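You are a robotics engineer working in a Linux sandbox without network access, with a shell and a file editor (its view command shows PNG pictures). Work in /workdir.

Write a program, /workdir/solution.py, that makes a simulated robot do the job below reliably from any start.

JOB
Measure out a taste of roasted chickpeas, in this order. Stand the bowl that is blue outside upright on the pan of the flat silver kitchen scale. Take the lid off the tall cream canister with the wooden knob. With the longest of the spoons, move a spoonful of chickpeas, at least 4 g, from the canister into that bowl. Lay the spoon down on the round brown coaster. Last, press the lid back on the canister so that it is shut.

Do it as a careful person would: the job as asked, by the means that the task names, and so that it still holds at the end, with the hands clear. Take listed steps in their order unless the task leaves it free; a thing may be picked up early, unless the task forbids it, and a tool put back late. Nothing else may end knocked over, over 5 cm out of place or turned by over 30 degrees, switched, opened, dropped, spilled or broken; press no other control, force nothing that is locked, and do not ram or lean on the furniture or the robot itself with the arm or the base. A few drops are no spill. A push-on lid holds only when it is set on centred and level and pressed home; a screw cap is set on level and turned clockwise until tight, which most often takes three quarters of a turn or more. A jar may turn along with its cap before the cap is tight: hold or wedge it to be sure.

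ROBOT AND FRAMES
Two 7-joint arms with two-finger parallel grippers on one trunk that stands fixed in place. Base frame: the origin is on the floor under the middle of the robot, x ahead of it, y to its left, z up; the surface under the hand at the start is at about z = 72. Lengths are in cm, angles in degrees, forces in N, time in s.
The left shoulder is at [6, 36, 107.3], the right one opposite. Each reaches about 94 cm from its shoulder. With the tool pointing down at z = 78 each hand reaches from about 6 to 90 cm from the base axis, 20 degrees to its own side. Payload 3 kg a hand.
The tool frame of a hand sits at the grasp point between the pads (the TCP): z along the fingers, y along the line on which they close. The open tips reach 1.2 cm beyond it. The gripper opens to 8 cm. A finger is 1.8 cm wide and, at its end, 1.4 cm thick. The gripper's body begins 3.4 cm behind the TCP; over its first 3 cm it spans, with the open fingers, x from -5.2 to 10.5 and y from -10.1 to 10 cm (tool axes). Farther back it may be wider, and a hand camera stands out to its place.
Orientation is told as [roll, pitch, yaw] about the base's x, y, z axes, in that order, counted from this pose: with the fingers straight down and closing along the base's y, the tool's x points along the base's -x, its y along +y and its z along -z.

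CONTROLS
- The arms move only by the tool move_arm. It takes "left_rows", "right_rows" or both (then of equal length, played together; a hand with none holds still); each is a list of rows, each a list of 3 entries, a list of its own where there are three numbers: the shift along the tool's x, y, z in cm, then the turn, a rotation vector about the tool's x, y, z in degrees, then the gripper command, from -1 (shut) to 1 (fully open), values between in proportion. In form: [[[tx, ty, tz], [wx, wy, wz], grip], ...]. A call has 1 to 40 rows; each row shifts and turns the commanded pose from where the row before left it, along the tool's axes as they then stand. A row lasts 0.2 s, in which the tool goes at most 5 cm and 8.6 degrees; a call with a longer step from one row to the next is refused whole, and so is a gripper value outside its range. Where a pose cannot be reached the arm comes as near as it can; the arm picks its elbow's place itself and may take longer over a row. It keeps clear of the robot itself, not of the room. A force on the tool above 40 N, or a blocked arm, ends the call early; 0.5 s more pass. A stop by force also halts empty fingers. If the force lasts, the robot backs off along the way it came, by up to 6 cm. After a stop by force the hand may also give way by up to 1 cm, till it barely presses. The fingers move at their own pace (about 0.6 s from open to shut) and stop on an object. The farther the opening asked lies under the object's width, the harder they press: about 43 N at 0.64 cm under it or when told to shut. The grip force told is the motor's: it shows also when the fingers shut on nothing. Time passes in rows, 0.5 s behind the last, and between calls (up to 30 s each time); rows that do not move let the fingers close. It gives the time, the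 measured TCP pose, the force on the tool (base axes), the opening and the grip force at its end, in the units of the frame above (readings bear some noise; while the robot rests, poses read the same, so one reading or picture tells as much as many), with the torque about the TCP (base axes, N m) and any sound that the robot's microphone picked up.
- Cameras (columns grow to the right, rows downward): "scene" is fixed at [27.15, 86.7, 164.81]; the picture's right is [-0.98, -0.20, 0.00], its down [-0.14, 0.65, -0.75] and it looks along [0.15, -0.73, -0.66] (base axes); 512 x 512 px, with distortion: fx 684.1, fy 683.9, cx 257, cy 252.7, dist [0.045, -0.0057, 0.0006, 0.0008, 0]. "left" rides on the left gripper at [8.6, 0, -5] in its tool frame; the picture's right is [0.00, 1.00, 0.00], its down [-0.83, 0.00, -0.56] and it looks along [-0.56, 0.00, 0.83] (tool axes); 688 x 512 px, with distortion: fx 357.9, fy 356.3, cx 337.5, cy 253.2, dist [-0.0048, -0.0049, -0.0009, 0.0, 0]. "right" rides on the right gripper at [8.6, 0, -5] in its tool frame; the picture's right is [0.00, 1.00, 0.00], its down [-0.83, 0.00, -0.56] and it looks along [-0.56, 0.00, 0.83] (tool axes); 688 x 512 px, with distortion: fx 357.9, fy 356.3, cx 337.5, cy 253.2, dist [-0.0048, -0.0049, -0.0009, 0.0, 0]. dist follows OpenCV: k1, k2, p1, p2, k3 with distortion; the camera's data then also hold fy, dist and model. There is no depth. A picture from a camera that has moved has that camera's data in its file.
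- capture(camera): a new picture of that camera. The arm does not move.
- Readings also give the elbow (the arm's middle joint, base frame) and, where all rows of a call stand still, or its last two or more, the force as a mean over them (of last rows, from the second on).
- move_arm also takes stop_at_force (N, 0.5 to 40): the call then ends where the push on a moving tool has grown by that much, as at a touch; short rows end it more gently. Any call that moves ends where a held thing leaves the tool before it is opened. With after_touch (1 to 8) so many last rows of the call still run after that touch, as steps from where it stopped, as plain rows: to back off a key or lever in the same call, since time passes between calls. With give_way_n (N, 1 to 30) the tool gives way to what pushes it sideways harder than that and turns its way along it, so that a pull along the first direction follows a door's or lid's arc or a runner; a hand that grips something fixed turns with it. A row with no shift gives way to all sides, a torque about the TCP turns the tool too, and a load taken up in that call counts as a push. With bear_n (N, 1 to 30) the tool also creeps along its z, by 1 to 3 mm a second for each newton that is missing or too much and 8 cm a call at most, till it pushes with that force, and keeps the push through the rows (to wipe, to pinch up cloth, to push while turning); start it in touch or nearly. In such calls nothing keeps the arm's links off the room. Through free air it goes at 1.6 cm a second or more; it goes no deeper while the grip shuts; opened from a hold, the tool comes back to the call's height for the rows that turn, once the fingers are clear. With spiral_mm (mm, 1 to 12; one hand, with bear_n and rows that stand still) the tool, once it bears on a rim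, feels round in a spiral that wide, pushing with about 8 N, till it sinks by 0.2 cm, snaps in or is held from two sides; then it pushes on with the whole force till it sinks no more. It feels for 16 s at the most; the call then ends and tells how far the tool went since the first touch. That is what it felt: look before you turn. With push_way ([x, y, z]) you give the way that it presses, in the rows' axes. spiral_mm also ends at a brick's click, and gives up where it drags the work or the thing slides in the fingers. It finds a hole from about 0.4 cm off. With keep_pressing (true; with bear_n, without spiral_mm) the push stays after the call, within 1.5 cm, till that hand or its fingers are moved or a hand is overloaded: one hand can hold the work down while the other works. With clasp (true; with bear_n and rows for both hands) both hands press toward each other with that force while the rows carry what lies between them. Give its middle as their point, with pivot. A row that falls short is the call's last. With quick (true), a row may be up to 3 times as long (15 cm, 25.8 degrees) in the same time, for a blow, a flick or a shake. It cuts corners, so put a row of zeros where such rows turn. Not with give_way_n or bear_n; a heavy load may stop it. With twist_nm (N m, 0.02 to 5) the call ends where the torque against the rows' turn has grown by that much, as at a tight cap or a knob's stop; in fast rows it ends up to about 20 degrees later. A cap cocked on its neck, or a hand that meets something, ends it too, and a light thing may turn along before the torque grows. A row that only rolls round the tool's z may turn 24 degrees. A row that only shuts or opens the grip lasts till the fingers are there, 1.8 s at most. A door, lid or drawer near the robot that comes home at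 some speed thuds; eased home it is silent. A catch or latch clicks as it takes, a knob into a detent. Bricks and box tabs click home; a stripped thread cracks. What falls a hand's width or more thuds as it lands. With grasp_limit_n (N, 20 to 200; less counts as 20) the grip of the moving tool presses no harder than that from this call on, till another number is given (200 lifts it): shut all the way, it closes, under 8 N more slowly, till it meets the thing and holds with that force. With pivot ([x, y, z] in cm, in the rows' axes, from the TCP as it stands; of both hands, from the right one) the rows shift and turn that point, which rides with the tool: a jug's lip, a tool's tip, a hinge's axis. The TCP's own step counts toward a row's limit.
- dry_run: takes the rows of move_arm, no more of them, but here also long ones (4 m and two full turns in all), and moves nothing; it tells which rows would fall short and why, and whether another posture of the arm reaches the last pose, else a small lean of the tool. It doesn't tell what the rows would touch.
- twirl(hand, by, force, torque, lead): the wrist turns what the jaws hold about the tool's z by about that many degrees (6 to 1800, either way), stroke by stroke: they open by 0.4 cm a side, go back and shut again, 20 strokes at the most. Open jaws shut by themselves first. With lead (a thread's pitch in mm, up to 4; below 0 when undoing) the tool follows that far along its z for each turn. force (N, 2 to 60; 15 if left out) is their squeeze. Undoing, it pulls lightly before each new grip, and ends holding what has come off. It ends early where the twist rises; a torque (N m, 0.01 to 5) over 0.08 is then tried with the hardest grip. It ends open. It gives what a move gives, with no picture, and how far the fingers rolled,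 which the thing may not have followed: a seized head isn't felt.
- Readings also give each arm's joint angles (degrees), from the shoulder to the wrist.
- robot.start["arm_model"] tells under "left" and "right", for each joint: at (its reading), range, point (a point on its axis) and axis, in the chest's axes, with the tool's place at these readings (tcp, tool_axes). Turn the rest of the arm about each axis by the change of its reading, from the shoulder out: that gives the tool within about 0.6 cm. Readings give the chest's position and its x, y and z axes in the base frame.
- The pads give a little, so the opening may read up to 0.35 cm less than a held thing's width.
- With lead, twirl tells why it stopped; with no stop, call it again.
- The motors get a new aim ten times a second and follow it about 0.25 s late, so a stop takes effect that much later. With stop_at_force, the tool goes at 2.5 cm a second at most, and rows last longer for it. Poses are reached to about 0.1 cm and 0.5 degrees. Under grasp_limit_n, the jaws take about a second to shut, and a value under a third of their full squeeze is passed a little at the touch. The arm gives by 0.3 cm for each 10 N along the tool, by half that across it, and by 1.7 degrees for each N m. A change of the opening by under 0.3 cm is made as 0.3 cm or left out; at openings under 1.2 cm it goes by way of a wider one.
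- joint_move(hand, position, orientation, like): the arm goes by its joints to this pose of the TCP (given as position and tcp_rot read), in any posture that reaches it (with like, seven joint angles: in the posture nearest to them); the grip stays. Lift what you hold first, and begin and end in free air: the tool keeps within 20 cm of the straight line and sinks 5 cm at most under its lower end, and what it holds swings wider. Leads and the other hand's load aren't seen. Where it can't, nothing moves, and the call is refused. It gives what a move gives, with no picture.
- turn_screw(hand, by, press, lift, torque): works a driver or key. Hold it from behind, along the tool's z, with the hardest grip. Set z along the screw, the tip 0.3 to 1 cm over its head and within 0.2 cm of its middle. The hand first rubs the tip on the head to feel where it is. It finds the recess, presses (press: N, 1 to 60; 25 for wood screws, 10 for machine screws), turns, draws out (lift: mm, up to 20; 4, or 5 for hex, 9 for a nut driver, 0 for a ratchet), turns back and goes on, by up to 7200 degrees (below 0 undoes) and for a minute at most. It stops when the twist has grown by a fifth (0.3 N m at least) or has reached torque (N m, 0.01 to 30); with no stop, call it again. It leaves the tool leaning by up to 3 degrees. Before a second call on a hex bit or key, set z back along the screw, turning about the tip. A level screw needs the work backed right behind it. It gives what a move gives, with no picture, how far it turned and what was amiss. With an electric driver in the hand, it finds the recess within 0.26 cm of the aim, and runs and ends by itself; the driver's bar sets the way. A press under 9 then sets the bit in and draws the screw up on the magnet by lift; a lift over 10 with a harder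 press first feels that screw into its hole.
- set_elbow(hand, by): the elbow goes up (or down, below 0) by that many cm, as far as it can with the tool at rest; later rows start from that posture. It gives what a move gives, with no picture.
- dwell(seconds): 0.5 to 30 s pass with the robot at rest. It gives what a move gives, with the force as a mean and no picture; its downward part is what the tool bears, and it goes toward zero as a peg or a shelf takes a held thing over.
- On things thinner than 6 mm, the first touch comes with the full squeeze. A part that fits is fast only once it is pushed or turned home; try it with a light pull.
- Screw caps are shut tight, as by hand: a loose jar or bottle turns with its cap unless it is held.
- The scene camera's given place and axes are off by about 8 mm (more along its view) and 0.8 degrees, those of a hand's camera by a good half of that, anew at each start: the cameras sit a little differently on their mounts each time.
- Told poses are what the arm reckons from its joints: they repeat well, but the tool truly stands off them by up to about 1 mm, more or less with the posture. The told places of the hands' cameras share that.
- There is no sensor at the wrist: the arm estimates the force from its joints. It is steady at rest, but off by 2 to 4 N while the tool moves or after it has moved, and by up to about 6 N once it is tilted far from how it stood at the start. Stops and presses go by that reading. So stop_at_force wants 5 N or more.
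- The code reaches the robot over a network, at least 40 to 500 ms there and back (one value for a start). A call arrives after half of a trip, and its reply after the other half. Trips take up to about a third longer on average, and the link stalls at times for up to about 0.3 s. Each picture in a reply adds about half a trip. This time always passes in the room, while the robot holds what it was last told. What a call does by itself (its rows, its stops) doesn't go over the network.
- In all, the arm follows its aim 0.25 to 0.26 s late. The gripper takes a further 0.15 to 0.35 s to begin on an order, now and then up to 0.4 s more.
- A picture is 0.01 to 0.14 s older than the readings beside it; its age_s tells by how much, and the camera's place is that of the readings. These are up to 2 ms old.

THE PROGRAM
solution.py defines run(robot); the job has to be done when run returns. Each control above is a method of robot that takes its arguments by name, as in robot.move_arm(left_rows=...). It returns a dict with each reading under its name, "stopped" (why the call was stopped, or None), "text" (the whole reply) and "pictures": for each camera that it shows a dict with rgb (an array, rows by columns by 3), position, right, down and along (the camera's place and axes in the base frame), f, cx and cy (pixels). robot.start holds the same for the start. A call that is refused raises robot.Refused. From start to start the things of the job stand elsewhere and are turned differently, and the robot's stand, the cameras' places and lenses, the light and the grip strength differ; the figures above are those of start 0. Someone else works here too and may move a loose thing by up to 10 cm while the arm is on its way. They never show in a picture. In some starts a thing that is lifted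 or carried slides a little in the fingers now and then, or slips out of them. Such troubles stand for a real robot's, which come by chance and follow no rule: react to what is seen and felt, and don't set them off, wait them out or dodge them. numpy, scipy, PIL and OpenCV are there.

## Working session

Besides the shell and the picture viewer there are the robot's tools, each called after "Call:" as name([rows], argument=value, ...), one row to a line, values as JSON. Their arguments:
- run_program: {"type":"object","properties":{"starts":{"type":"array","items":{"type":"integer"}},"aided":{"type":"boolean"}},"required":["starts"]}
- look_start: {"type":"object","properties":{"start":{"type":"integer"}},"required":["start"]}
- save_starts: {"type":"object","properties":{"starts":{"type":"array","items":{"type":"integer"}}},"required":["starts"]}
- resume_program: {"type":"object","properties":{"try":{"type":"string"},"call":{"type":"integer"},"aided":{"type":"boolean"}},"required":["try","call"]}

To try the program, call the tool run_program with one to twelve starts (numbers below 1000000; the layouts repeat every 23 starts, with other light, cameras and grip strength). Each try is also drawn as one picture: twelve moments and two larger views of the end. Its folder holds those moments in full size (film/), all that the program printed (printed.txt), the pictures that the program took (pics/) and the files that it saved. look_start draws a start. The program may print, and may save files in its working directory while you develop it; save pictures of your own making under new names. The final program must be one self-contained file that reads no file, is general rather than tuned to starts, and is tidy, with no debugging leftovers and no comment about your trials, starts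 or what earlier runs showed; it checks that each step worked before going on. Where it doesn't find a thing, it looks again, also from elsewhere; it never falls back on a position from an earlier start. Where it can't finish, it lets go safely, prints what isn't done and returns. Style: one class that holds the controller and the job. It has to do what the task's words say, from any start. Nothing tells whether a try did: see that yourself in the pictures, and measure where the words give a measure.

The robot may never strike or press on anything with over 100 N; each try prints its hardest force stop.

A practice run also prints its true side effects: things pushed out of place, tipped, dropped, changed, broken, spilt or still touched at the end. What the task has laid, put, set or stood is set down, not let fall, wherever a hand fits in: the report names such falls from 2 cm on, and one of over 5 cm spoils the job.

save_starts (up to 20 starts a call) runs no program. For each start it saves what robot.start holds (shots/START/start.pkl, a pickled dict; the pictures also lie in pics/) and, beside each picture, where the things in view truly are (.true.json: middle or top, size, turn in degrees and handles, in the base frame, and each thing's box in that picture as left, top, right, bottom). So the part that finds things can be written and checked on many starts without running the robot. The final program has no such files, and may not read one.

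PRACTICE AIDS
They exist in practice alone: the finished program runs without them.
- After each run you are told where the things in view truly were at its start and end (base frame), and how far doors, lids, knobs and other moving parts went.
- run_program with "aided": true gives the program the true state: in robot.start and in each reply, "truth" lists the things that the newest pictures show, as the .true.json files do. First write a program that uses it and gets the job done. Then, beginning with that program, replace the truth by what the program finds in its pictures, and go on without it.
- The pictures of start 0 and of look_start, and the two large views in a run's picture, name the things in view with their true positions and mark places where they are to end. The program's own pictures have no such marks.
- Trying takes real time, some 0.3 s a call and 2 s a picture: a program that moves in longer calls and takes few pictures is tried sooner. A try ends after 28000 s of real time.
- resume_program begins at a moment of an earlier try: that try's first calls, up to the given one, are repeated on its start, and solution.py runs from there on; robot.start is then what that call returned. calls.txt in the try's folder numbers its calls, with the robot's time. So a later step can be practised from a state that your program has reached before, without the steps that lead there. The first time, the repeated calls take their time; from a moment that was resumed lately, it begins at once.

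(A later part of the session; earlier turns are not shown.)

```bash
cd /workdir; cat src/a_head.py src/b_motion.py
```

```text
"""Spoon a taste of chickpeas from a lidded canister into a bowl on a kitchen scale.

Things are found with the hand cameras by matching their outlines. Grasps, places
and headings are chosen for reach and clearance. Poses are 4 x 4 matrices in the
base frame; lengths are in cm and angles in degrees.
"""
import collections
import itertools
import re

import cv2
import numpy as np
from scipy import ndimage, optimize
from scipy.spatial.transform import Rotation


def shift(x=0.0, y=0.0, z=0.0):
    pose = np.eye(4)
    pose[:3, 3] = x, y, z
    return pose


def turn(x=0.0, y=0.0, z=0.0):
    """Rotation by a rotation vector."""
    pose = np.eye(4)
    pose[:3, :3] = cv2.Rodrigues(np.radians([x, y, z], dtype=float))[0]
    return pose


def nudge(delta):
    return shift(*delta[:3]) @ turn(*delta[3:])


def inv(pose):
    return np.linalg.inv(pose)


def place(pose, points):
    """Points of a frame as seen from outside it; with many poses, one set for each."""
    moved = np.asarray(points) @ np.swapaxes(pose[..., :3, :3], -1, -2)
    return moved + (pose[:3, 3] if pose.ndim == 2 else pose[..., None, :3, 3])


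def rotvec(pose):
    return Rotation.from_matrix(pose[:3, :3]).as_rotvec(degrees=True)


def heading(pose):
    return np.degrees(np.arctan2(pose[1, 0] - pose[0, 1], pose[0, 0] + pose[1, 1]))


def attitude(tool):
    """A tool pose as its lean about x and y, and its yaw."""
    yaw = heading(tool @ DOWN)
    return np.append(rotvec(turn(z=-yaw) @ tool @ DOWN)[:2], yaw)


def tilt(pose):
    return np.degrees(np.arccos(np.clip(pose[2, 2], -1, 1)))


def wrap(angle):
    return (angle + 180.0) % 360.0 - 180.0


def apart(a, b):
    """Level distance between two poses."""
    return float(np.linalg.norm(a[:2, 3] - b[:2, 3]))


def alike(a, b, distance, angle=180.0):
    step = inv(a) @ b
    return np.linalg.norm(step[:3, 3]) < distance and np.linalg.norm(rotvec(step)) <= angle


def levelled(pose, foot):
    """A pose stood upright at a height."""
    return shift(*pose[:2, 3], foot) @ turn(z=heading(pose))


def swing(x, y):
    """A turn about the pinched point, in the tool's frame."""
    return PINCH @ turn(x, y) @ inv(PINCH)


def dot(a, b):
    return (a * b).sum(-1, keepdims=True)


def unit(vector):
    return vector / np.sqrt(dot(vector, vector) + 1e-9)


def merit(room):
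    """The worth of a margin: it rises steeply at first and levels off at a few cm."""
    return 1 - np.exp(-np.maximum(room, -10) / 1.5)


def lathe(*profile, count=96):
    """Points of a round body from its (radius, height) profile."""
    a = np.linspace(0, 2 * np.pi, count, endpoint=False)
    return np.vstack([np.c_[r * np.cos(a), r * np.sin(a), np.full(count, z)] for r, z in profile])


def block(xs, ys, zs, step=99.0):
    """Grid of points that fills a box, corners included."""
    axes = [np.linspace(lo, hi, int(np.ceil((hi - lo) / step)) + 1) for lo, hi in (xs, ys, zs)]
    return np.array(list(itertools.product(*axes)))


def scale_plate():
    corner = lathe((2.0, 1.6), (2.0, 1.8), count=32)
    return np.vstack([corner + (x, y, 0) for x in (-9.0, 9.0) for y in (-6.5, 6.5)])


def spoon_bowl():
    shell = lathe((1.0, 1.4), (0.93, 0.95), (0.75, 0.5), (0.45, 0.15), count=48)
    x = shell[:, 0]
    return np.c_[6.43 + 3.02 * x, 1.93 * shell[:, 1] * (1 - 0.12 * x), shell[:, 2]]


def spoon_handle(first, last):
    return np.array([(x, side * half, z + up) for x, half, z in HANDLE[first:last + 1]
                     for side in (-1, 1) for up in (-0.08, 0.08)])


def handle_grip(from_end, lean, facing=180):
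    """A tool pose in the spoon's frame, with the finger tips just above the table."""
    height = 0.1 + 1.2 * np.cos(np.radians(lean)) + 0.9 * abs(np.sin(np.radians(lean)))
    return shift(from_end - 9.45, 0, height) @ turn(y=-lean) @ turn(z=facing) @ DOWN


def tip_path(rim, *stations):
    """Spoon poses over a vessel, from its tip's (way past the middle, depth under the rim, pitch)."""
    return np.array([shift(x, 0, rim - depth) @ turn(y=pitch) @ inv(SPOON_TIP) for x, depth, pitch in stations])


def scoop_path(depth):
    """Down into the canister, across it and up along its far wall, with the handle clear of the near rim."""
    depth = min(depth, 7.8)
    dig = [(1, depth - 0.7), (2.6, depth), (4.1, depth - 0.1), *((4.3, share * depth) for share in (0.75, 0.45, 0.1))]
    dig = [(x, down, np.degrees(np.arctan(down / (x + 5.1))) + 12) for x, down in dig]
    level = 2.5, -4, -8
    return tip_path(CANISTER_HEIGHT, level, (0.5, -2, 55), (0.2, depth - 2.6, 58), *dig, (4.1, -2, 0), level)


# The robot.
Posture = collections.namedtuple("Posture", "wrist roll bend twist")
HANDS = ("left", "right")
SIDE, OTHER = {"left": 1, "right": -1}, {"left": "right", "right": "left"}
SHOULDER = {hand: np.array([6.0, 36.0 * SIDE[hand], 107.3]) for hand in HANDS}
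UPPER_ARM, FOREARM, WRIST_BACK, WRIST_ASIDE, SHOULDER_ROOM = 32.65, 39.3, 20.7, 8.8, 20.0
WRIST_MIDDLE, WRIST_SWING = {"left": -45.0, "right": 45.0}, 164.0
DOWN, CAMERA, OPEN = turn(y=180), shift(8.6, 0, -5), 8.0
FINGER = np.vstack([block((-1.2, 1.2), (-0.3, 1.8), (-1, 1.6)), block((-1.5, 1.5), (0.3, 3.3), (-4.5, -2))])
HAND = np.vstack([block((-0.9, 0.9), (-2.7, 2.7), (1.2, 1.2)), block((-1.2, 1.2), (-4.3, 4.3), (-2, -2)),
                  block((-2.8, 2.8), (-10.2, 10.2), (-10.4, -3.4), 3.5), block((-5.2, -5.2), (-3, 3), (-7, -3.4)),
                  block((7, 10.5), (-1.7, 1.7), (-7, -3.4)), lathe((5, -14), (5, -20), (5, -26), count=8)])
# Stances of the left hand, mirrored for the right one: x, y, z, yaw and pitch.
SURVEY = ((48, 16, 112, 0, 18), (65, 16, 108, 0, 13), (58, 24, 110, -90, 8))
PARKED = (32, 52, 115, 0, 0)
# Where the hands meet, and the tool's pose as seen from a camera that looks steeply down.
MEETING, LOOK_DOWN = shift(58, 0, 104), turn(y=-20) @ turn(z=180) @ DOWN @ inv(CAMERA)

# The table and the things. A thing's frame lies in the middle of its foot.
TABLE, AREA, CELL = 72.0, (15.0, 110.0, -60.0, 60.0), 1.25
CANISTER_HEIGHT, LID_SEAT, BOWL_HEIGHT = 13.5, 12.1, 6.8
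PAN, DISPLAY, BUTTON = shift(1.8, 0, 1.8), shift(-8.6, 0, 1.8), shift(-8.6, -5.5, 1.8)
SPOON_TIP, SPOON_HOLLOW, SPOON_REST = shift(9.45, 0, 1.4), (6.4, 0, 1.4), shift(-2.7, 0, 0.35) @ turn(y=-2)
# The spoon's handle from its end on: place along the spoon, half width, height.
HANDLE = np.array([(-9.45, 0.15, 0.25), (-9.3, 0.38, 0.23), (-8.9, 0.55, 0.17), (-7.2, 0.57, 0.15),
                   (-5.6, 0.52, 0.42), (-1.6, 0.37, 1.07), (0.4, 0.28, 1.45), (2.1, 0.26, 1.68),
                   (3.5, 0.36, 1.48)])
# Weights on log red, green and blue: what is stronger inside an outline than outside.
BRIGHT, WHITE, DARK = (1 / 3, 1 / 3, 1 / 3), (1, 0, 0), (-1, 0, 0)
ORANGE, BLUE, MIRROR = (1, 0, -1), (-1, 0, 1), (0.33, 0.34, 0.33)
# Convex parts of each thing: points, contrast, the height at which a coarse search
# looks for it (or None), and whether the thing's other parts can hide it.
SHAPES = {
    "bowl": [(lathe((7.38, 6.8)), WHITE, 6.8, False),
             (lathe((7.62, 6.7), (7.38, 5.6), (6.85, 4.2), (6.0, 2.8), (4.75, 1.5), (3.3, 0.5), (3.2, 0)),
              BLUE, 6.7, False)],
    "scale": [(scale_plate(), BRIGHT, 1.8, False), (place(BUTTON, lathe((0.92, 0.2))), DARK, 2.0, False)],
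    "coaster": [(lathe((4.97, 0.1), (4.97, 0.6)), ORANGE, 0.5, False)],
    "canister": [(lathe((5.3, 0), (5.3, 13.5)), BRIGHT, None, False), (lathe((5.1, 13.5)), ORANGE, 13.5, False)],
    "lid": [(lathe((5.57, 0), (5.57, 1.3), (5.4, 1.7), (4.8, 2.0), (3.0, 2.4)), BRIGHT, 1.3, False),
            (lathe((0.8, 3.45), (1.03, 3.7), (1.03, 4.0), (0.8, 4.27), (0.4, 4.4)), ORANGE, 3.85, False)],
    "spoon": [(spoon_bowl(), MIRROR, 1.4, True), (spoon_handle(0, 4), MIRROR, 0.25, True),
              (spoon_handle(3, 6), MIRROR, 0.9, True), (spoon_handle(5, 8), MIRROR, None, True)],
}
BODY = {name: np.vstack([part[0] for part in parts]) for name, parts in SHAPES.items()}
# Each thing as an obstacle: a box's half length and half width, a rounding around it, its height.
SOLID = {"bowl": (0, 0, 7.6, 6.8), "scale": (9, 6.5, 2, 2.0), "coaster": (0, 0, 5, 0.6),
         "canister": (0, 0, 5.3, 13.5), "lid": (0, 0, 5.6, 4.4), "spoon": (7.8, 0, 1.7, 1.8)}
# How far a pose's six coordinates may be off: on a level base, on top of that when askew, as the fingers
# shut, and in the fingers.
FREEDOM = {name: np.array([2, 2, 0, 0, 0, 10 * (name in ("scale", "spoon"))]) for name in SHAPES}
UPWARD, ASKEW = np.array([(0, 0, 0.4, 0, 0, 0), (0, 0, 0.5, 8, 8, 0)])
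ROLLED, PITCHED, PROPPED = np.array([(0, 0, 0.4, 8, 0, 0), (0, 0, 0, 0, 8, 0), (0, 0, 0.5, 3, 8, 0)])
SHOVED = {"bowl": (2, 2, 0.4, 0, 0, 0), "lid": (2, 2, 0.4, 0, 0, 0), "spoon": (0.1, 2, 0.2, 0, 0, 10)}
SLIDE = {"bowl": (0.3, 0.2, 0.5, 6, 6, 0), "lid": (0.4, 0.3, 0.3, 3, 4, 0), "spoon": (0.1, 0.15, 0.05, 0, 1.5, 1.5)}
# Turns about the tool's x and y, through the pinched point, by which a held thing may have swung.
PINCH = shift(-0.6, 0, 0.7)
SWINGS = {"bowl": [(0, 0), (-5, 0), (5, 0)], "lid": [(0, 0)], "spoon": [(0, angle) for angle in range(8, -57, -4)]}

# Handling. Grips are tool poses in a thing's frame.
HEADINGS = np.array([turn(z=yaw) for yaw in range(0, 360, 15)])
RIM_GRIPS = np.array([shift(7.05, 0, 5.8) @ turn(y=12) @ turn(z=side) @ DOWN for side in (90, -90)])
KNOB_GRIP = shift(z=3.95) @ DOWN
# The spoon scoops in a grip near its middle, where its load does not twist it in the fingers.
SCOOP_GRIPS = np.array([handle_grip(*grip) for grip in ((8, 29), (7.3, 25), (8, 35), (6.8, 23))])
CARRY_GRIPS = np.array([handle_grip(*grip) for grip in itertools.product((5, 7.5, 10), (15, 0), (180, 0))])
END_GRIPS = np.array([handle_grip(2.5, lean, facing) for lean in (15, 0) for facing in (180, 0)])
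# Where shut fingers may press on the spoon to drag it, level pulls in three stages, and what they may pass over.
TOUCHES = np.vstack([shift(x, 0, 1.4) @ HEADINGS @ DOWN for x in (6.4, -7.5, -1)])
PULLS = np.array([[yaw @ shift(way) @ inv(yaw) for way in (2, 4, 6)] for yaw in HEADINGS])
LOW_THINGS = "spoon", "coaster"
GAP = {"bowl": 3.5, "lid": 4.6, "spoon": 2.6}
GRIP_WIDTH = {"bowl": (0.55, 1.6), "lid": (0.7, 2.4), "spoon": (0.08, 1.4)}
LIFTS = (0, 1, 2, 3, 4.5, 6, 8, 10, 13, 16, 20, 25, 30)
HOVER, GUARD_N, LEAST_ROOM, DIG = 13.0, 7.0, 0.4, 2.3
POUR = tip_path(BOWL_HEIGHT, (2, -4, -8), (2.5, -1.2, 6), (3, 1.5, 20), (2.6, 3, 33), (1.8, 3.9, 46), (1, 4.3, 58),
                (0, 4, 69), (-0.7, 3.4, 80))
# How a spoon may lie that has fallen: hollow down, or leaning in a vessel.
UPTURN = shift(2.1) @ turn(y=-2.8) @ turn(x=180) @ shift(-2.1, 0, -1.76)
IN_CANISTER = shift(-5.2, 0, CANISTER_HEIGHT) @ turn(y=35) @ shift(0.9, 0, -1.14)
IN_BOWL = shift(-7.4, 0, BOWL_HEIGHT) @ turn(y=29) @ shift(4.5, 0, -0.5)
LEANING = (("canister", IN_CANISTER), ("canister", IN_CANISTER @ UPTURN),
           ("bowl", IN_BOWL), ("bowl", IN_BOWL @ shift(-1.7) @ UPTURN))
# The scale shows whole grams, so a gain of 5 proves at least 4 g.
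WANTED_GRAMS, MOST_SPOONFULS = 5, 4
# The display's digits at 8 cells to the cm, and as pictures of twice that size.
FONT = """
..++++... ...+++... ..++++... ..++++... .....++.. .+++++++. ...+++... ++++++++. ..++++... ..++++...
.+#####.. .++##+... .+#####+. .+#####+. ....+##+. .#######. .+#####.. +#######. .+#####.. .+####+..
.##+.+#+. .+###+... +##+.+#+. +##+++##. ...+###+. .##+..... .##+++#+. .+++++#+. +##..+#+. +##++##+.
+##..+#+. .+++#+... .++..+##. .++..+##. ...####+. .##...... .##...... .....+#.. +#+..+#+. +#+..+#+.
+#+...##. ...+#+... .....+#+. .....+#+. ..+#++#+. .##++++.. +#+.++... ....+#+.. .##..+#+. +#+...##.
+#+...##. ...+#+... ....+##.. ...+##+.. .+#+.+#+. .######+. +######.. ....##... ..####+.. +##..+##.
+#+...##. ...+#+... ...+##+.. ...+###+. .#+..+#+. .++..+##. +##+.+#+. ...+#+... .+#++##+. .+##+###.
+#+...##. ...+#+... ..+##.... .....+##. +#+++##+. ......##+ +#+...##. ...##.... +#+...##. ..++++##.
.#+..+#+. ...+#+... .+#+..... .++...##+ +#######+ ......##+ +#+...##. ..+#+.... +#+...##. ......#+.
.##+.+#+. ...+#+... +##+..... +##+.+##. .....##+. .##+.+##. .##+.+#+. ..+#+.... +#+..+##. .++..+#+.
.+####+.. .++####+. +#######. .+#####+. .....+#.. .+#####+. .+#####.. ..##+.... .###+##+. .+####+..
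...+++... .+++++++. .+++++++. ..++++... ......+.. ..++++... ...+++... ..++..... ..++++... ..++++...
"""
DIGITS = [cv2.resize(np.float32([[".+#".index(c) for c in row] for row in FONT.split()[digit::10]]), None, fx=2, fy=2)
          for digit in range(10)]


class TasteJob:
    """The controller of both arms and the job that it does."""

    def __init__(self, robot):
        self.robot = robot
        self.reading = robot.start
        self.opening = dict.fromkeys(HANDS, OPEN)
        self.mount_error = dict.fromkeys(HANDS, np.eye(4))
        self.things = {}
        self.clutter = None
        self.table_box = None
        self.hand = "left"
        self.held = self.lost = self.last_sound = None
        self.in_hand = self.hold_bias = np.eye(4)
        self.good_grip = self.laden = self.spoon_rolled = self.spoon_fell = False
        self.fill, self.droop = 5.0, 0.0
        self.spoonfuls = 0
        self.empty_grams, self.grams = np.nan, 0.0

    # ------------------------------------------------------------------ moving

    def tool(self, hand=None):
        hand = hand or self.hand
        pose = shift(*self.reading[hand + "_position"])
        pose[:3, :3] = Rotation.from_euler("xyz", self.reading[hand + "_tcp_rot"], degrees=True).as_matrix()
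        return pose @ DOWN

    @staticmethod
    def stance(hand, x, y, z, yaw, pitch):
        return shift(x, SIDE[hand] * y, z) @ turn(z=SIDE[hand] * yaw) @ turn(y=pitch) @ DOWN

    def rows(self, paths):
        """The arguments of a call that leads hands through poses, one a row."""
        rows = {}
        for hand, path in paths.items():
            steps = [inv(a) @ b for a, b in zip([self.tool(hand), *path], path)]
            rows[hand + "_rows"] = [[step[:3, 3].tolist(), rotvec(step).tolist(), self.opening[hand] / 4 - 1]
                                    for step in steps]
        return rows

    def send(self, paths, **options):
        """Make one call, and note any sound and whether the held thing is still there."""
        self.reading = self.robot.move_arm(**self.rows(paths), **options)
        for sound in re.findall("snap|pop", str(self.reading.get("heard"))):
            self.last_sound = sound
        if self.held:
            self.things[self.held] = self.tool() @ self.in_hand
            if self.reading[self.hand + "_gripper_width"] < GRIP_WIDTH[self.held][0]:
                self.lost, self.held, self.laden = self.held, None, False
                raise RuntimeError(f"the {self.lost} slipped out of the fingers")

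    def play(self, paths, **options):
        """Follow paths of any length; False if a hand stopped short.

        The bowl is carried in short calls, since it can sink onto the table without leaving the fingers.
        """
        length, most = max(map(len, paths.values())), 2 if self.held == "bowl" and not options else 40
        for first in range(0, length, most):
            piece = {hand: (path + path[-1:] * length)[first:min(first + most, length)] for hand, path in paths.items()}
            self.send(piece, **options)
            if self.reading["stopped"] or not all(alike(self.tool(h), piece[h][-1], 0.8, 3.0) for h in piece):
                return False
        return True

    def winding(self, hand, pose):
        """The tool's yaw, counted so that the wrist never turns through its stop."""
        x, y, _ = pose[:3, 3] - SHOULDER[hand]
        about = np.degrees(np.arctan2(y, x)) + self.posture(hand, pose).twist
        return about + wrap(heading(pose @ DOWN) - about)

    def route(self, hand, goals, step=3.0, spin=7.5, pivot=(0, 0, 0), far=False):
        """Poses through the goals, on which the point `pivot` of the tool's frame goes straight.

        The tool takes the shortest turn, but on a `far` way the one that the wrist's stop allows.
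        """
        poses = [self.tool(hand)]
        for goal in goals:
            a, b = (np.append(place(pose, pivot), attitude(pose)) for pose in (poses[-1], goal))
            b[5] = a[5] + (self.winding(hand, goal) - self.winding(hand, poses[-1]) if far else wrap(b[5] - a[5]))
            count = int(max(np.linalg.norm((b - a)[:3]) / step, np.linalg.norm((b - a)[3:]) / spin)) + 1
            for mix in np.linspace(a, b, count + 1)[1:]:
                poses.append(shift(*mix[:3]) @ turn(z=mix[5]) @ turn(*mix[3:5]) @ DOWN @ inv(shift(*pivot)))
        return poses[1:]

    def move(self, goals, step=3.0, spin=7.5, pivot=(0, 0, 0), **options):
        return self.play({self.hand: self.route(self.hand, goals, step, spin, pivot)}, **options)

    def go(self, goals, *pace, **options):
        """Like `move`, but the hand has to arrive."""
        arrived = self.move(goals, *pace, **options)
        if not arrived and not self.reading["stopped"] and alike(self.tool(), goals[-1], 3.0, 5.0):
            arrived = self.move(goals[-1:], *pace, **options)
        if not arrived:
            raise RuntimeError(f"the {self.hand} hand stopped short: {self.reading['stopped'] or 'out of reach'}")

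    def rise(self, height, step=3.0):
        self.go([shift(z=height) @ self.tool()], step)

    def stay(self, rows=1, **options):
        self.send({self.hand: [self.tool()] * rows}, **options)

    def set_jaws(self, opening):
        self.opening[self.hand] = opening
        self.stay(3)

    def pace(self):
        """Step, turn and pivot of a row, to suit what is held."""
        if self.laden:
            return 1.0, 3.0, place(self.in_hand, SPOON_HOLLOW)
        if self.held:
            return 1.3 if self.held == "bowl" else 2.2, 5.5, self.in_hand[:3, 3]
        return 3.2, 7.5, (0, 0, 0)

    def way(self, goal):
        """Poses that lead to a goal over or round what is in the way; a load is kept as low as may be."""
        if alike(self.tool(), goal, 4.0, 30.0):
            return [goal]
        far = not alike(self.tool(), goal, 10.0, 30.0)
        line = np.array([self.tool(), *self.route(self.hand, [goal], *self.pace(), far)])
        across = unit(np.cross(goal[:3, 3] - line[0, :3, 3], (0, 0, 1)))
        inward = unit((SHOULDER[self.hand] - line[:, :3, 3].mean(0)) * (1, 1, 0))
        bows = [np.zeros(3), *(size * side for size in (5, 10, 16) for side in (across, -across, inward))]
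        wanted, toll = {None: 3.0, "spoon": 2.5}.get(self.held, 1.3), 3.0 if self.held else 0.5
        detours = [(toll * lift + np.linalg.norm(bow), lift, bow) for lift in LIFTS for bow in bows]
        best, least = None, np.inf
        for cost, lift, bow in sorted(detours, key=lambda detour: detour[0]):
            if cost >= least:
                break
            path = line.copy()
            path[:, :3, 3] += np.sin(np.linspace(0, np.pi, len(line)))[:, None] * bow
            path[:, 2, 3] = np.maximum(path[:, 2, 3], line[:, 2, 3].min() + lift)
            want = np.maximum(wanted - self.hand_room(self.hand, path, load=self.load()), 0)
            want += np.maximum(1.0 - self.arm_room(self.hand, path), 0)
            cost += 100 * (want.max() + want.mean())
            if cost < least:
                best, least = path, cost
        return [pose for pose in (*best, goal) if not alike(pose, line[0], 0.05, 0.1)]

    def in_reach(self, path):
        """Whether the working hand gets to a path and along it, as the robot itself reckons."""
        way = self.way(path[0])[:-1]
        poses = [*way[::len(way) // 20 + 2], *path]
        return "fall short" not in self.robot.dry_run(**self.rows({self.hand: poses}))["text"]

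    def travel(self, goal):
        step, spin, pivot = self.pace()
        self.go(self.way(goal), 1.25 * step, 1.1 * spin, pivot)

    def unwind(self):
        """Bring an arm that has run into its joints' stops back to the posture in which it began."""
        self.move([shift(z=max(TABLE + 30 - self.tool()[2, 3], 1)) @ self.tool()], 1.5)
        if self.tool()[2, 3] > TABLE + 20:
            position, orientation, like = (self.robot.start[self.hand + key]
                                           for key in ("_position", "_tcp_rot", "_joint angles"))
            self.reading = self.robot.joint_move(hand=self.hand, position=position, orientation=orientation, like=like)
            self.stay()

    def use(self, hand):
        """Make a hand the working one, with the other one out of its way."""
        self.hand = OTHER[hand]
        self.park()
        self.hand = hand

    def park(self):
        goal = self.stance(self.hand, *PARKED)
        if not alike(self.tool(), goal, 2.0):
            self.travel(goal)
```

```bash
cd /workdir; cat src/c_plan.py src/d_vision.py
```

```text
    # ------------------------------------------------------------------ planning

    @staticmethod
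    def posture(hand, poses):
        """With the elbow up: the wrist's place, the forearm's roll, the wrist's bend and its twist for tool poses."""
        across, along = poses[..., :3, 0], poses[..., :3, 2]
        wrist = flange = poses[..., :3, 3] - WRIST_BACK * along
        for _ in range(3):
            line = wrist - SHOULDER[hand]
            reach, line = np.sqrt(dot(line, line)), unit(line)
            cosine = (reach ** 2 + FOREARM ** 2 - UPPER_ARM ** 2) / (2 * reach * FOREARM)
            slope, under = np.arccos(np.clip(cosine, -1, 1)) + np.radians(12), unit(line * line[..., 2:] - (0, 0, 1))
            forearm = np.cos(slope) * line + np.sin(slope) * under
            outward = unit(forearm - dot(forearm, along) * along)
            wrist = flange - WRIST_ASIDE * outward
        inward = np.cos(slope) * under - np.sin(slope) * line
        angles = (np.arctan2(dot(np.cross(forearm, inward), along), dot(inward, along)),
                  np.arccos(np.clip(dot(forearm, along), -1, 1)),
                  np.arctan2(dot(np.cross(outward, across), along), -dot(outward, across)))
        roll, bend, twist = np.degrees(angles)[..., 0]
        return Posture(wrist, roll, bend, WRIST_MIDDLE[hand] + wrap(twist - WRIST_MIDDLE[hand]))

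    def arm_room(self, hand, poses):
        """Margin to the shoulders, the arm's full stretch, a straight wrist and the wrist's stop, all scaled as cm."""
        wrist, _, bend, twist = self.posture(hand, poses)
        joints = wrist, poses[..., :3, 3] - WRIST_BACK * poses[..., :3, 2]
        margins = [np.linalg.norm((joint - shoulder)[..., :2], axis=-1) - SHOULDER_ROOM
                   for joint in joints for shoulder in SHOULDER.values()]
        stretch = UPPER_ARM + FOREARM - 0.5 - np.linalg.norm(wrist - SHOULDER[hand], axis=-1)
        to_stop = WRIST_SWING - np.abs(twist - WRIST_MIDDLE[hand])
        return np.minimum.reduce([*margins, stretch, bend / 6, to_stop / 10])

    def clearance(self, points, ignore=()):
        """Distance from points to the nearest thing or clutter."""
        cells = (points - (AREA[0], AREA[2], TABLE + CELL / 2)) / CELL
        nearest = ndimage.map_coordinates(self.clutter, np.moveaxis(cells, -1, 0), order=1, mode="nearest")
        for name, pose in self.things.items():
            if name != self.held and name not in ignore:
                length, width, rounding, height = SOLID[name]
                local = place(inv(pose), points)
                side = np.hypot(*np.moveaxis(np.maximum(np.abs(local[..., :2]) - (length, width), 0), -1, 0)) - rounding
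                top = local[..., 2] - height
                gap = np.hypot(np.maximum(side, 0), np.maximum(top, 0)) + np.minimum(np.maximum(side, top), 0)
                nearest = np.minimum(nearest, gap)
        return nearest

    def ground(self, name, pose):
        """Height of the surface under a thing at this place."""
        if name == "lid" and (self.lid_is_on() or apart(pose, self.things["canister"]) < 3):
            return TABLE + LID_SEAT
        x, y, _ = np.abs(place(inv(self.things["scale"]), pose[:3, 3]))
        return TABLE + PAN[2, 3] * (name != "scale" and x < 11 and y < 8.5)

    def load(self):
        """Points of the held thing in the tool's frame."""
        return place(self.in_hand, BODY[self.held][::5]) if self.held else np.zeros((0, 3))

    def hand_room(self, hand, poses, ignore=(), load=np.zeros((0, 3))):
        wrist = self.posture(hand, poses).wrist
        wrist = np.minimum(self.clearance(wrist[..., None, :], ignore)[..., 0], wrist[..., 2] - TABLE) - 6.5
        return np.minimum(self.clearance(place(poses, np.vstack([HAND, load])), ignore).min(-1), wrist)

    def room(self, hand, poses, ignore=(), load=np.zeros((0, 3))):
        return np.minimum(self.hand_room(hand, poses, ignore, load), self.arm_room(hand, poses))

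    def effort(self, hand, poses):
        """A small cost for the wrist's turn from its present pose to each of these."""
        return np.abs(self.posture(hand, poses).twist - self.posture(hand, self.tool(hand)).twist) / 1500

    def roomiest(self, paths, ignore=(), cost=0.0):
        """Index of the best among paths of the working hand, an array of shape (paths, poses, 4, 4)."""
        hand, arm = self.hand_room(self.hand, paths, ignore).min(1), self.arm_room(self.hand, paths).min(1)
        strain = np.abs(self.posture(self.hand, paths).roll).max(1) / 250
        worth = merit(hand) + merit(arm) - strain ** 2 - self.effort(self.hand, paths[:, 0]) - cost
        room = np.minimum(hand, arm)
        ranking = [index for index in np.argsort(-worth - 10 * (room > 0)) if room[index] > -0.5]
        if not ranking:
            raise RuntimeError(f"the {self.hand} hand has no room")
        return next((index for index in ranking[:8] if room[index] > 0 and self.in_reach(paths[index])), ranking[0])

    def plan_transfer(self, name, grips, target, base):
        """Hand and grip with which a round thing is best brought to a target pose on the thing `base`."""
        plans = []
        for hand, grip in itertools.product(HANDS, grips):
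            picks = self.things[name] @ HEADINGS @ grip
            room = self.room(hand, picks, (name,))
            there = self.room(hand, target @ HEADINGS @ grip, (name, base))
            twist = self.posture(hand, picks).twist[:, None] - self.posture(hand, target @ HEADINGS @ grip).twist
            worth = (merit(np.minimum(room[:, None], there)) - np.abs(twist) / 1000).max(1) - self.effort(hand, picks)
            best = worth.argmax()
            plans.append((worth[best] + 0.05 * (hand == self.hand), hand, HEADINGS[best] @ grip))
        return max(plans, key=lambda plan: plan[0])[1:]

    def spoon_room(self, hand, grips, name, path):
        """For each grip, the margin with which the hand leads the spoon along a path at a thing."""
        poses = self.things[name] @ HEADINGS[:, None, None] @ path[:, None] @ grips
        return self.room(hand, poses, (name, *LOW_THINGS)).min(1).max(0)

    def plan_spoon(self, grips, scooping):
        """Hand and grip for what the spoon has still to do, and whether it can be taken so where it lies."""
        plans = []
        for hand in HANDS:
            pick = self.room(hand, self.things["spoon"] @ grips, LOW_THINGS)
            work = rest = self.spoon_room(hand, grips, "coaster", SPOON_REST[None])
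            if scooping:
                work = np.minimum(self.spoon_room(hand, grips, "canister", scoop_path(self.fill + DIG)[2:]),
                                  self.spoon_room(hand, grips, "bowl", POUR))
            for index, grip in enumerate(grips):
                worth = sum(weight * max(merit(room[index]) + (room[index] > LEAST_ROOM), floor)
                            for weight, room, floor in ((1.0, work, -np.inf), (0.6, pick, 0), (0.3, rest, 0)))
                plans.append((worth - 0.4 * index / len(grips), hand, grip, pick[index] > LEAST_ROOM))
        return max(plans, key=lambda plan: plan[0])[1:]

    def any_spoon_grip(self, grips):
        """Hand and grip with which the spoon is most easily taken up just to move it, and whether they have room."""
        rooms = np.array([self.room(hand, self.things["spoon"] @ grips, LOW_THINGS) for hand in HANDS])
        hand, grip = np.unravel_index(np.argmax(merit(rooms) - 0.01 * np.arange(len(grips))), rooms.shape)
        return HANDS[hand], grips[grip], rooms[hand, grip] > 0

    def plan_drag(self):
        """Hand, its pose on the spoon and a pull that brings the spoon to where it is easier to grip."""
        spoons, touches = PULLS @ self.things["spoon"], self.things["spoon"] @ TOUCHES
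        gap = self.clearance(place(spoons, BODY["spoon"][::3]), LOW_THINGS).min((1, 2))
        grip = np.max([self.room(hand, spoons[:, -1:] @ CARRY_GRIPS, LOW_THINGS).max(1) for hand in HANDS], 0)
        room = np.array([np.minimum(self.room(hand, touches, LOW_THINGS),
                                    self.room(hand, PULLS[:, -1:] @ touches, LOW_THINGS)) for hand in HANDS])
        worth = merit(room) + np.minimum(grip, 10 * gap)[:, None] / 5 + 10 * (room > 0)
        hand, pull, touch = np.unravel_index(worth.argmax(), worth.shape)
        if room[hand, pull, touch] < -0.5:
            raise RuntimeError("the spoon lies out of the hands' reach")
        return HANDS[hand], touches[touch], PULLS[pull, -1]

    def spoon_space(self):
        """Points low over the table that the hand needs to take the spoon up and to lay it down."""
        hand, grip, _ = self.plan_spoon(SCOOP_GRIPS, True)
        rests = self.things["coaster"] @ HEADINGS @ SPOON_REST @ grip
        poses = [self.things["spoon"] @ grip, rests[self.room(hand, rests, LOW_THINGS).argmax()]]
        points = np.vstack(place(np.array(poses), HAND))
        return points[points[:, 2] < TABLE + 7]

    def pan_place(self):
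        """The bowl's place on the pan: a little aside if it would crowd the spoon."""
        pan = self.things["scale"] @ PAN
        x, y, _ = place(inv(pan) @ self.things["spoon"], (-4.5, 0, 0))
        return pan @ shift(y=-1.5 * np.sign(y) if np.hypot(x, y) < 21 else 0.0)

    def free_place(self, next_hand, next_grip, reserved=None):
        """A pose on the bare table for the held thing, from which a hand can take it up again."""
        low, high = self.table_box
        spots = block((low[0], high[0]), (low[1], high[1]), (TABLE, TABLE), 2.5)
        spots = spots[self.clearance(spots + (0, 0, 0.5)) > SOLID[self.held][2] + 1]
        poses = (np.array([shift(*spot) for spot in spots])[:, None] @ HEADINGS[::2]).reshape(-1, 4, 4)
        points = place(poses, BODY[self.held][::5])
        room = np.minimum(points[..., :2] - low, high - points[..., :2]).min((1, 2)) + 3
        room = np.minimum(room, 0.6 * self.clearance(points).min(1))
        if reserved is not None:
            gap = np.linalg.norm(poses[:, None, :2, 3] - reserved[:, :2], axis=2).min(1) - SOLID[self.held][2]
            room = np.minimum(room, np.maximum(gap, 0.6 + 0.05 * gap))
        cost = np.linalg.norm(poses[:, :2, 3] - self.things[self.held][:2, 3], axis=1) / 300
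        keep = np.argsort(cost - merit(room))[:900]
        poses, tools = poses[keep], self.holding(poses[keep])
        room = np.minimum.reduce([room[keep], self.room(self.hand, tools), self.room(next_hand, poses @ next_grip)])
        if not len(room) or room.max() < 0:
            raise RuntimeError(f"there is no free place for the {self.held}")
        return poses[np.argmax(merit(room) - cost[keep] - self.effort(self.hand, tools))]
    # ------------------------------------------------------------------ seeing

    def snap(self, hand):
        """A new picture with its camera data and a mask of the fingers."""
        picture = self.robot.capture(camera=hand)["pictures"][hand]
        told = np.eye(4)
        told[:3] = np.column_stack([picture[key] for key in ("right", "down", "along", "position")])
        told[:3, :3] = Rotation.from_matrix(told[:3, :3]).as_matrix()
        rgb = np.asarray(picture["rgb"], np.float32)
        view = {"hand": hand, "told": told, "camera": told @ self.mount_error[hand], "picture": picture,
                "log": np.log(cv2.GaussianBlur(rgb, (0, 0), 0.7) + 20), "hidden": np.zeros(rgb.shape[:2], np.uint8)}
        half = self.reading[hand + "_gripper_width"] / 2
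        for side in (-1, 1):
            self.hide(view, view["hidden"], place(self.tool(hand), (FINGER + (0, half, 0)) * (1, side, 1)))
        return view

    @staticmethod
    def project(view, points, camera=None):
        """Pixels at which points show in a picture."""
        local = place(inv(view["camera"] if camera is None else camera), points)
        lens = view["picture"]
        depth = np.maximum(local[..., 2], 0.5)
        x, y = local[..., 0] / depth, local[..., 1] / depth
        k1, k2, p1, p2, k3 = lens["dist"]
        r2 = np.minimum(x * x + y * y, 2.0)
        gain = 1 + r2 * (k1 + r2 * (k2 + r2 * k3))
        return np.stack([lens["cx"] + lens["f"] * (x * gain + 2 * p1 * x * y + p2 * (r2 + 2 * x * x)),
                         lens["cy"] + lens["fy"] * (y * gain + 2 * p2 * x * y + p1 * (r2 + 2 * y * y))], -1)

    def hide(self, view, mask, points):
        hull = cv2.convexHull(np.round(self.project(view, points)).astype(np.int32))
        cv2.fillConvexPoly(mask, hull, 1)
        cv2.polylines(mask, [hull], True, 1, 7)

    def screened(self, view, name, top):
        """Mask of the fingers and of the things that may hide a thing whose top is at this height."""
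        mask = view["hidden"].copy()
        for other, pose in self.things.items():
            if name not in (other, self.held) and (other == self.held or pose[2, 3] + SOLID[other][3] > top + 1):
                for part in SHAPES[other]:
                    self.hide(view, mask, place(pose, part[0]))
        return mask

    @staticmethod
    def sample(image, pixels, outside=0.0):
        pixels = pixels.astype(np.float32)
        return cv2.remap(image, pixels[..., 0], pixels[..., 1], cv2.INTER_LINEAR,
                         borderMode=cv2.BORDER_CONSTANT, borderValue=(outside,) * 4)

    @staticmethod
    def trace(flat, points, spacing):
        """Evenly spaced points on the hull of a flattened body, with outward normals."""
        corners = cv2.convexHull(flat.astype(np.float32), returnPoints=False)[:, 0]
        corners = np.append(corners, corners[0])
        sides = np.diff(flat[corners], axis=0)
        lengths = np.linalg.norm(sides, axis=1) + 1e-9
        ends = np.cumsum(lengths)
        count = int(np.clip(ends[-1] / spacing, 24, 160))
        at = (np.arange(count) + 0.5) * ends[-1] / count
        side = np.searchsorted(ends, at)
        back = ((ends[side] - at) / lengths[side])[:, None]
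        traced = points[corners[side]] * back + points[corners[side + 1]] * (1 - back)
        return traced, sides[side, ::-1] * (1, -1) / lengths[side, None], flat[corners].astype(np.float32)

    def outline(self, flatten, name, spacing):
        """For each part of a thing, the points and normals of its visible outline."""
        parts = SHAPES[name]
        traced = [self.trace(flatten(part[0]), part[0], spacing) for part in parts]
        result = []
        for index, (points, normals, _) in enumerate(traced):
            keep = np.ones(len(points), bool)
            if parts[index][3]:
                probes = flatten(points) + 0.3 * spacing * normals
                for other in traced[:index] + traced[index + 1:]:
                    keep &= [cv2.pointPolygonTest(other[2], tuple(map(float, p)), False) < 0 for p in probes]
            result.append((points[keep], normals[keep]))
        return result

    def edges(self, view, name, pose, reach, hidden):
        """Search up to `reach` cm across a thing's outline for edges in the picture."""
        px_per_cm = view["picture"]["f"] / np.linalg.norm(pose[:3, 3] - view["camera"][:3, 3])
        span = int(np.clip(reach * px_per_cm, 3, 45))
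        steps = np.arange(-span - 1, span + 2)
        found = []
        outline = self.outline(lambda points: self.project(view, place(pose, points)), name, 4.0)
        for index, (points, normals) in enumerate(outline):
            contrast = SHAPES[name][index][1]
            pixels = self.project(view, place(pose, points))
            seen = np.zeros(0, bool)
            if len(points):
                seen = self.sample(hidden, pixels[:, None] + normals[:, None] * [[-3], [3]], 1).max(1) == 0
            if not seen.any():
                continue
            points, normals, pixels = points[seen], normals[seen], pixels[seen]
            line = pixels[:, None] + steps[:, None] * normals[:, None]
            aside = normals[:, None, ::-1] * (1, -1)
            colours = sum(self.sample(view["log"], line + k * aside, np.nan) for k in (-1.5, 0, 1.5)) / 3
            drop, sharp = (np.nan_to_num((c[:, :-2] - c[:, 2:]) @ contrast) for c in (colours, np.exp(colours)))
            if contrast is MIRROR:
                drop, sharp = np.maximum(drop, -0.6 * drop), np.maximum(sharp, -0.6 * sharp)
            inner = steps[2:-2]
            peak = (drop[:, 1:-1] >= drop[:, :-2]) & (drop[:, 1:-1] > drop[:, 2:])
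            score = peak * drop[:, 1:-1] * np.exp(-0.7 * (inner / span) ** 2)
            near = np.abs(inner - inner[score.argmax(1), None]) <= 2
            rows, best = np.arange(len(points)), (near * sharp[:, 1:-1]).argmax(1)
            a, b, c = (sharp[rows, best + k] for k in range(3))
            offset = inner[best] + np.clip(0.5 * (c - a) / np.maximum(2 * b - a - c, 1e-6), -1, 1)
            found.append(np.c_[points, normals, pixels + offset[:, None] * normals,
                               score.max(1) > 0.07, np.full(len(points), index)])
        return np.vstack(found) if found else np.zeros((0, 9))

    def misfit(self, view, pose, edges, camera=None):
        pixels = self.project(view, place(pose, edges[:, :3]), camera)
        return ((pixels - edges[:, 5:7]) * edges[:, 3:5]).sum(1)

    def fit(self, view, name, start, freedom, reach=0.8, pivot=np.eye(4)):
        """Refine a pose on the picture's edges.

        `freedom` tells how far each of the six coordinates of the frame `pivot` on the thing may be
        off. Gives the pose, the share of the visible outline that lies on edges, and those edges.
        """
        basis = np.diag(freedom)[:, np.nonzero(freedom)[0]]
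        hidden = self.screened(view, name, start[2, 3] + SOLID[name][3])
        px_per_cm = view["picture"]["f"] / np.linalg.norm(start[:3, 3] - view["camera"][:3, 3])

        def moved(x):
            return start @ pivot @ nudge(basis @ x) @ inv(pivot)

        x = np.zeros(basis.shape[1])
        for span in (reach, reach / 2, 0.2, 0.2):
            edges = self.edges(view, name, moved(x), span, hidden)
            strong = edges[edges[:, 7] > 0]
            if len(strong) < 20:
                return start, 0.0, strong
            width = max(0.6, 0.2 * span * px_per_cm)
            for _ in range(4):
                error = self.misfit(view, moved(x), strong)
                slope = np.column_stack([self.misfit(view, moved(x + step), strong) - error
                                         for step in 1e-3 * np.eye(len(x))]) / 1e-3
                weighted = slope.T / (1 + (error / width) ** 2)
                x = x - np.linalg.solve(weighted @ slope + 4 * np.eye(len(x)), weighted @ error + 4 * x)
        agree = (edges[:, 7] > 0) & (np.abs(self.misfit(view, moved(x), edges)) < max(1.2, 0.13 * px_per_cm))
        parts = [agree[edges[:, 8] == index] for index in range(len(SHAPES[name]))]
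        shares = [part.mean() for part in parts if len(part) >= 20] or [0.0]
        return moved(x), float(min(agree.mean(), np.mean(shares))), edges[agree]

    def triangulate(self, views, name, pose, freedom):
        """Refine a pose on pictures from different places; gives it with its support in all of them."""

        def errors(x):
            return np.concatenate([self.misfit(view, pose @ nudge(freedom * x), edges) for view, edges in seen] + [x])

        for reach in (1.2, 0.8, 0.5):
            finds = [(view, *self.fit(view, name, pose, freedom, reach)) for view in views]
            seen = [(view, edges) for view, _, support, edges in finds if support > 0.5]
            pose = pose @ nudge(freedom * optimize.least_squares(errors, np.zeros(6), loss="soft_l1").x)
        return pose, sum(self.fit(view, name, pose, 0.01 * freedom, 0.3)[1] for view in views)

    @staticmethod
    def floor_grid(cell, z):
        x, y = np.meshgrid(np.arange(AREA[0], AREA[1], cell), np.arange(AREA[2], AREA[3], cell), indexing="ij")
        return np.dstack([x, y, np.full_like(x, z)])

    def edge_maps(self, view, contrast, z, cell):
        """How well the picture, laid on a level plane, shows an edge in each of 16 directions."""
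        pixels = self.project(view, self.floor_grid(cell, z))
        flat = self.sample(cv2.GaussianBlur(view["log"] @ np.float32(contrast), (0, 0), 0.7), pixels)
        seen = cv2.erode(1 - self.sample(view["hidden"], pixels, 1), np.ones((5, 5), np.uint8))
        dx, dy = (-cv2.Sobel(flat, cv2.CV_32F, axis, 1 - axis) / 4 for axis in (0, 1))
        size = np.hypot(dx, dy) + 1e-6
        strength = seen * size ** 2 / (size ** 2 + 0.15 ** 2)
        maps = []
        for angle in np.arange(16) * np.pi / 8:
            along = (np.float32(np.cos(angle)) * dx + np.float32(np.sin(angle)) * dy) / size
            along = np.maximum(along, -0.85 * along if contrast is MIRROR else 0)
            maps.append(cv2.dilate(strength * along ** 4, np.ones((3, 3), np.uint8)))
        return maps

    def candidates(self, view, name, foot):
        """Likely poses of a thing that stands at height `foot`, from a search of the whole picture."""
        cell, pad = 0.25, 60
        layers = []
        for part, (points, normals) in zip(SHAPES[name], self.outline(lambda p: p[:, :2], name, 0.6)):
            if part[2] is not None:
                maps = [np.pad(m, pad) for m in self.edge_maps(view, part[1], foot + part[2], cell)]
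                every = 1 + len(points) // 48
                layers.append((maps, points[::every], np.degrees(np.arctan2(*normals[::every, ::-1].T))))
        rows, cols = np.array(layers[0][0][0].shape) - 2 * pad
        best, best_yaw = np.zeros((2, rows, cols), np.float32)
        for yaw in range(0, 360, 3) if FREEDOM[name][5] else [0]:
            score = np.ones((rows, cols), np.float32)
            for maps, points, angles in layers:
                total = np.zeros_like(score)
                offsets = np.round(place(turn(z=yaw), points)[:, :2] / cell).astype(int) + pad
                for (i, j), way in zip(offsets, np.round((angles + yaw) / 22.5).astype(int) % 16):
                    total += maps[way][i:i + rows, j:j + cols]
                score *= total / len(points)
            best_yaw[score > best] = yaw
            best = np.maximum(best, score)
        best = cv2.GaussianBlur(best, (0, 0), 0.7) ** (1 / len(layers))
        poses = []
        while len(poses) < 3 and best.max() > 0.25:
            i, j = np.unravel_index(best.argmax(), best.shape)
            pose = shift(AREA[0] + i * cell, AREA[2] + j * cell, foot) @ turn(z=best_yaw[i, j])
            poses.append((float(best[i, j]), pose))
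            best[max(i - 12, 0):i + 13, max(j - 12, 0):j + 13] = 0
        return poses

    def identify(self, views):
        """Place each thing where the pictures agree best that it stands."""
        for name in ("bowl", "scale", "coaster", "spoon", "lid"):
            foot = TABLE + LID_SEAT * (name == "lid")
            finds = [find for view in views for find in self.candidates(view, name, foot)]
            merits = [sum(score ** 4 for score, other in finds if alike(pose, other, 3.0, 20.0)) for _, pose in finds]
            if max(merits, default=0) > 0.1:
                leader = finds[np.argmax(merits)][1]
                self.things[name] = max((find for find in finds if alike(leader, find[1], 3.0, 20.0)),
                                        key=lambda find: find[0])[1]
        if "lid" in self.things:
            self.things["canister"] = self.things["lid"] @ shift(z=-LID_SEAT)

    def calibrate(self, views):
        """Correct both cameras' mounts, and the things' poses, so that all pictures agree."""
        names = [name for name in self.things if name != "canister"]
        spread = np.concatenate([(0.4, 0.4, 0.4, 0.3, 0.3, 0.3)] * 2 + [FREEDOM[name] for name in names])
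        start, x = [np.eye(4), np.eye(4)] + [self.things[name] for name in names], np.zeros((spread > 0).sum())

        def poses(x):
            deltas = np.zeros(len(spread))
            deltas[spread > 0] = x * spread[spread > 0]
            return dict(zip([*HANDS, *names], (p @ nudge(d) for p, d in zip(start, deltas.reshape(-1, 6)))))

        def errors(x):
            now = poses(x)
            return np.concatenate([self.misfit(view, now[name], edges, view["told"] @ now[view["hand"]])
                                   for view, name, edges in seen] + [3 * x])

        for reach in (2.0, 0.8):
            seen = []
            for view, name in itertools.product(views, names):
                _, support, edges = self.fit(view, name, self.things[name], FREEDOM[name] + reach * UPWARD, reach)
                if support > 0.5:
                    seen.append((view, name, edges))
            x = optimize.least_squares(errors, x, loss="soft_l1", f_scale=reach, max_nfev=12).x
            found = poses(x)
            self.mount_error = {hand: found.pop(hand) for hand in HANDS}
            self.things.update(found, canister=found["lid"] @ shift(z=-LID_SEAT))
            for view in views:
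                view["camera"] = view["told"] @ self.mount_error[view["hand"]]

    @staticmethod
    def covered(view):
        """Where a picture shows something other than the dark, plain table."""
        colour = cv2.GaussianBlur(view["log"], (0, 0), 1.5)
        colour -= np.median(colour[view["hidden"] == 0], axis=0)
        mask = (colour.mean(2) > 0.7) | (np.abs(colour[..., 0] - colour[..., 1]) > 0.1)
        labels, _ = ndimage.label(1 - cv2.morphologyEx(np.uint8(mask), cv2.MORPH_CLOSE, np.ones((13, 13), np.uint8)))
        return np.uint8(labels != np.bincount(labels[labels > 0]).argmax())

    def map_clutter(self, views):
        """Distance to whatever else stands around: the space through which no picture sees bare table."""
        cells = np.stack([self.floor_grid(CELL, TABLE + (k + 0.5) * CELL) for k in range(20)], 2)
        filled, empty = np.zeros((2, *cells.shape[:3]), int)
        for view in views:
            known = view["hidden"].copy()
            for name, pose in self.things.items():
                self.hide(view, known, place(pose, BODY[name]))
            pixels = self.project(view, cells).reshape(len(cells), -1, 2)
            masks = 1 - known, self.covered(view)
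            seen, covered = (self.sample(mask, pixels).reshape(filled.shape) for mask in masks)
            filled += seen & covered
            empty += seen & (1 - covered)
        labels, _ = ndimage.label((filled > 1) & (empty == 0))
        standing = np.isin(labels, labels[:, :, :2]) & (labels > 0)
        for level in range(1, cells.shape[2]):
            standing[..., level] |= standing[..., level - 1] & (empty[..., level] == 0)
        standing[0, 0, 0] = True
        standing = np.pad(standing, ((0, 0), (0, 0), (0, 8)))
        self.clutter = CELL * (ndimage.distance_transform_edt(~standing) - ndimage.distance_transform_edt(standing))
```

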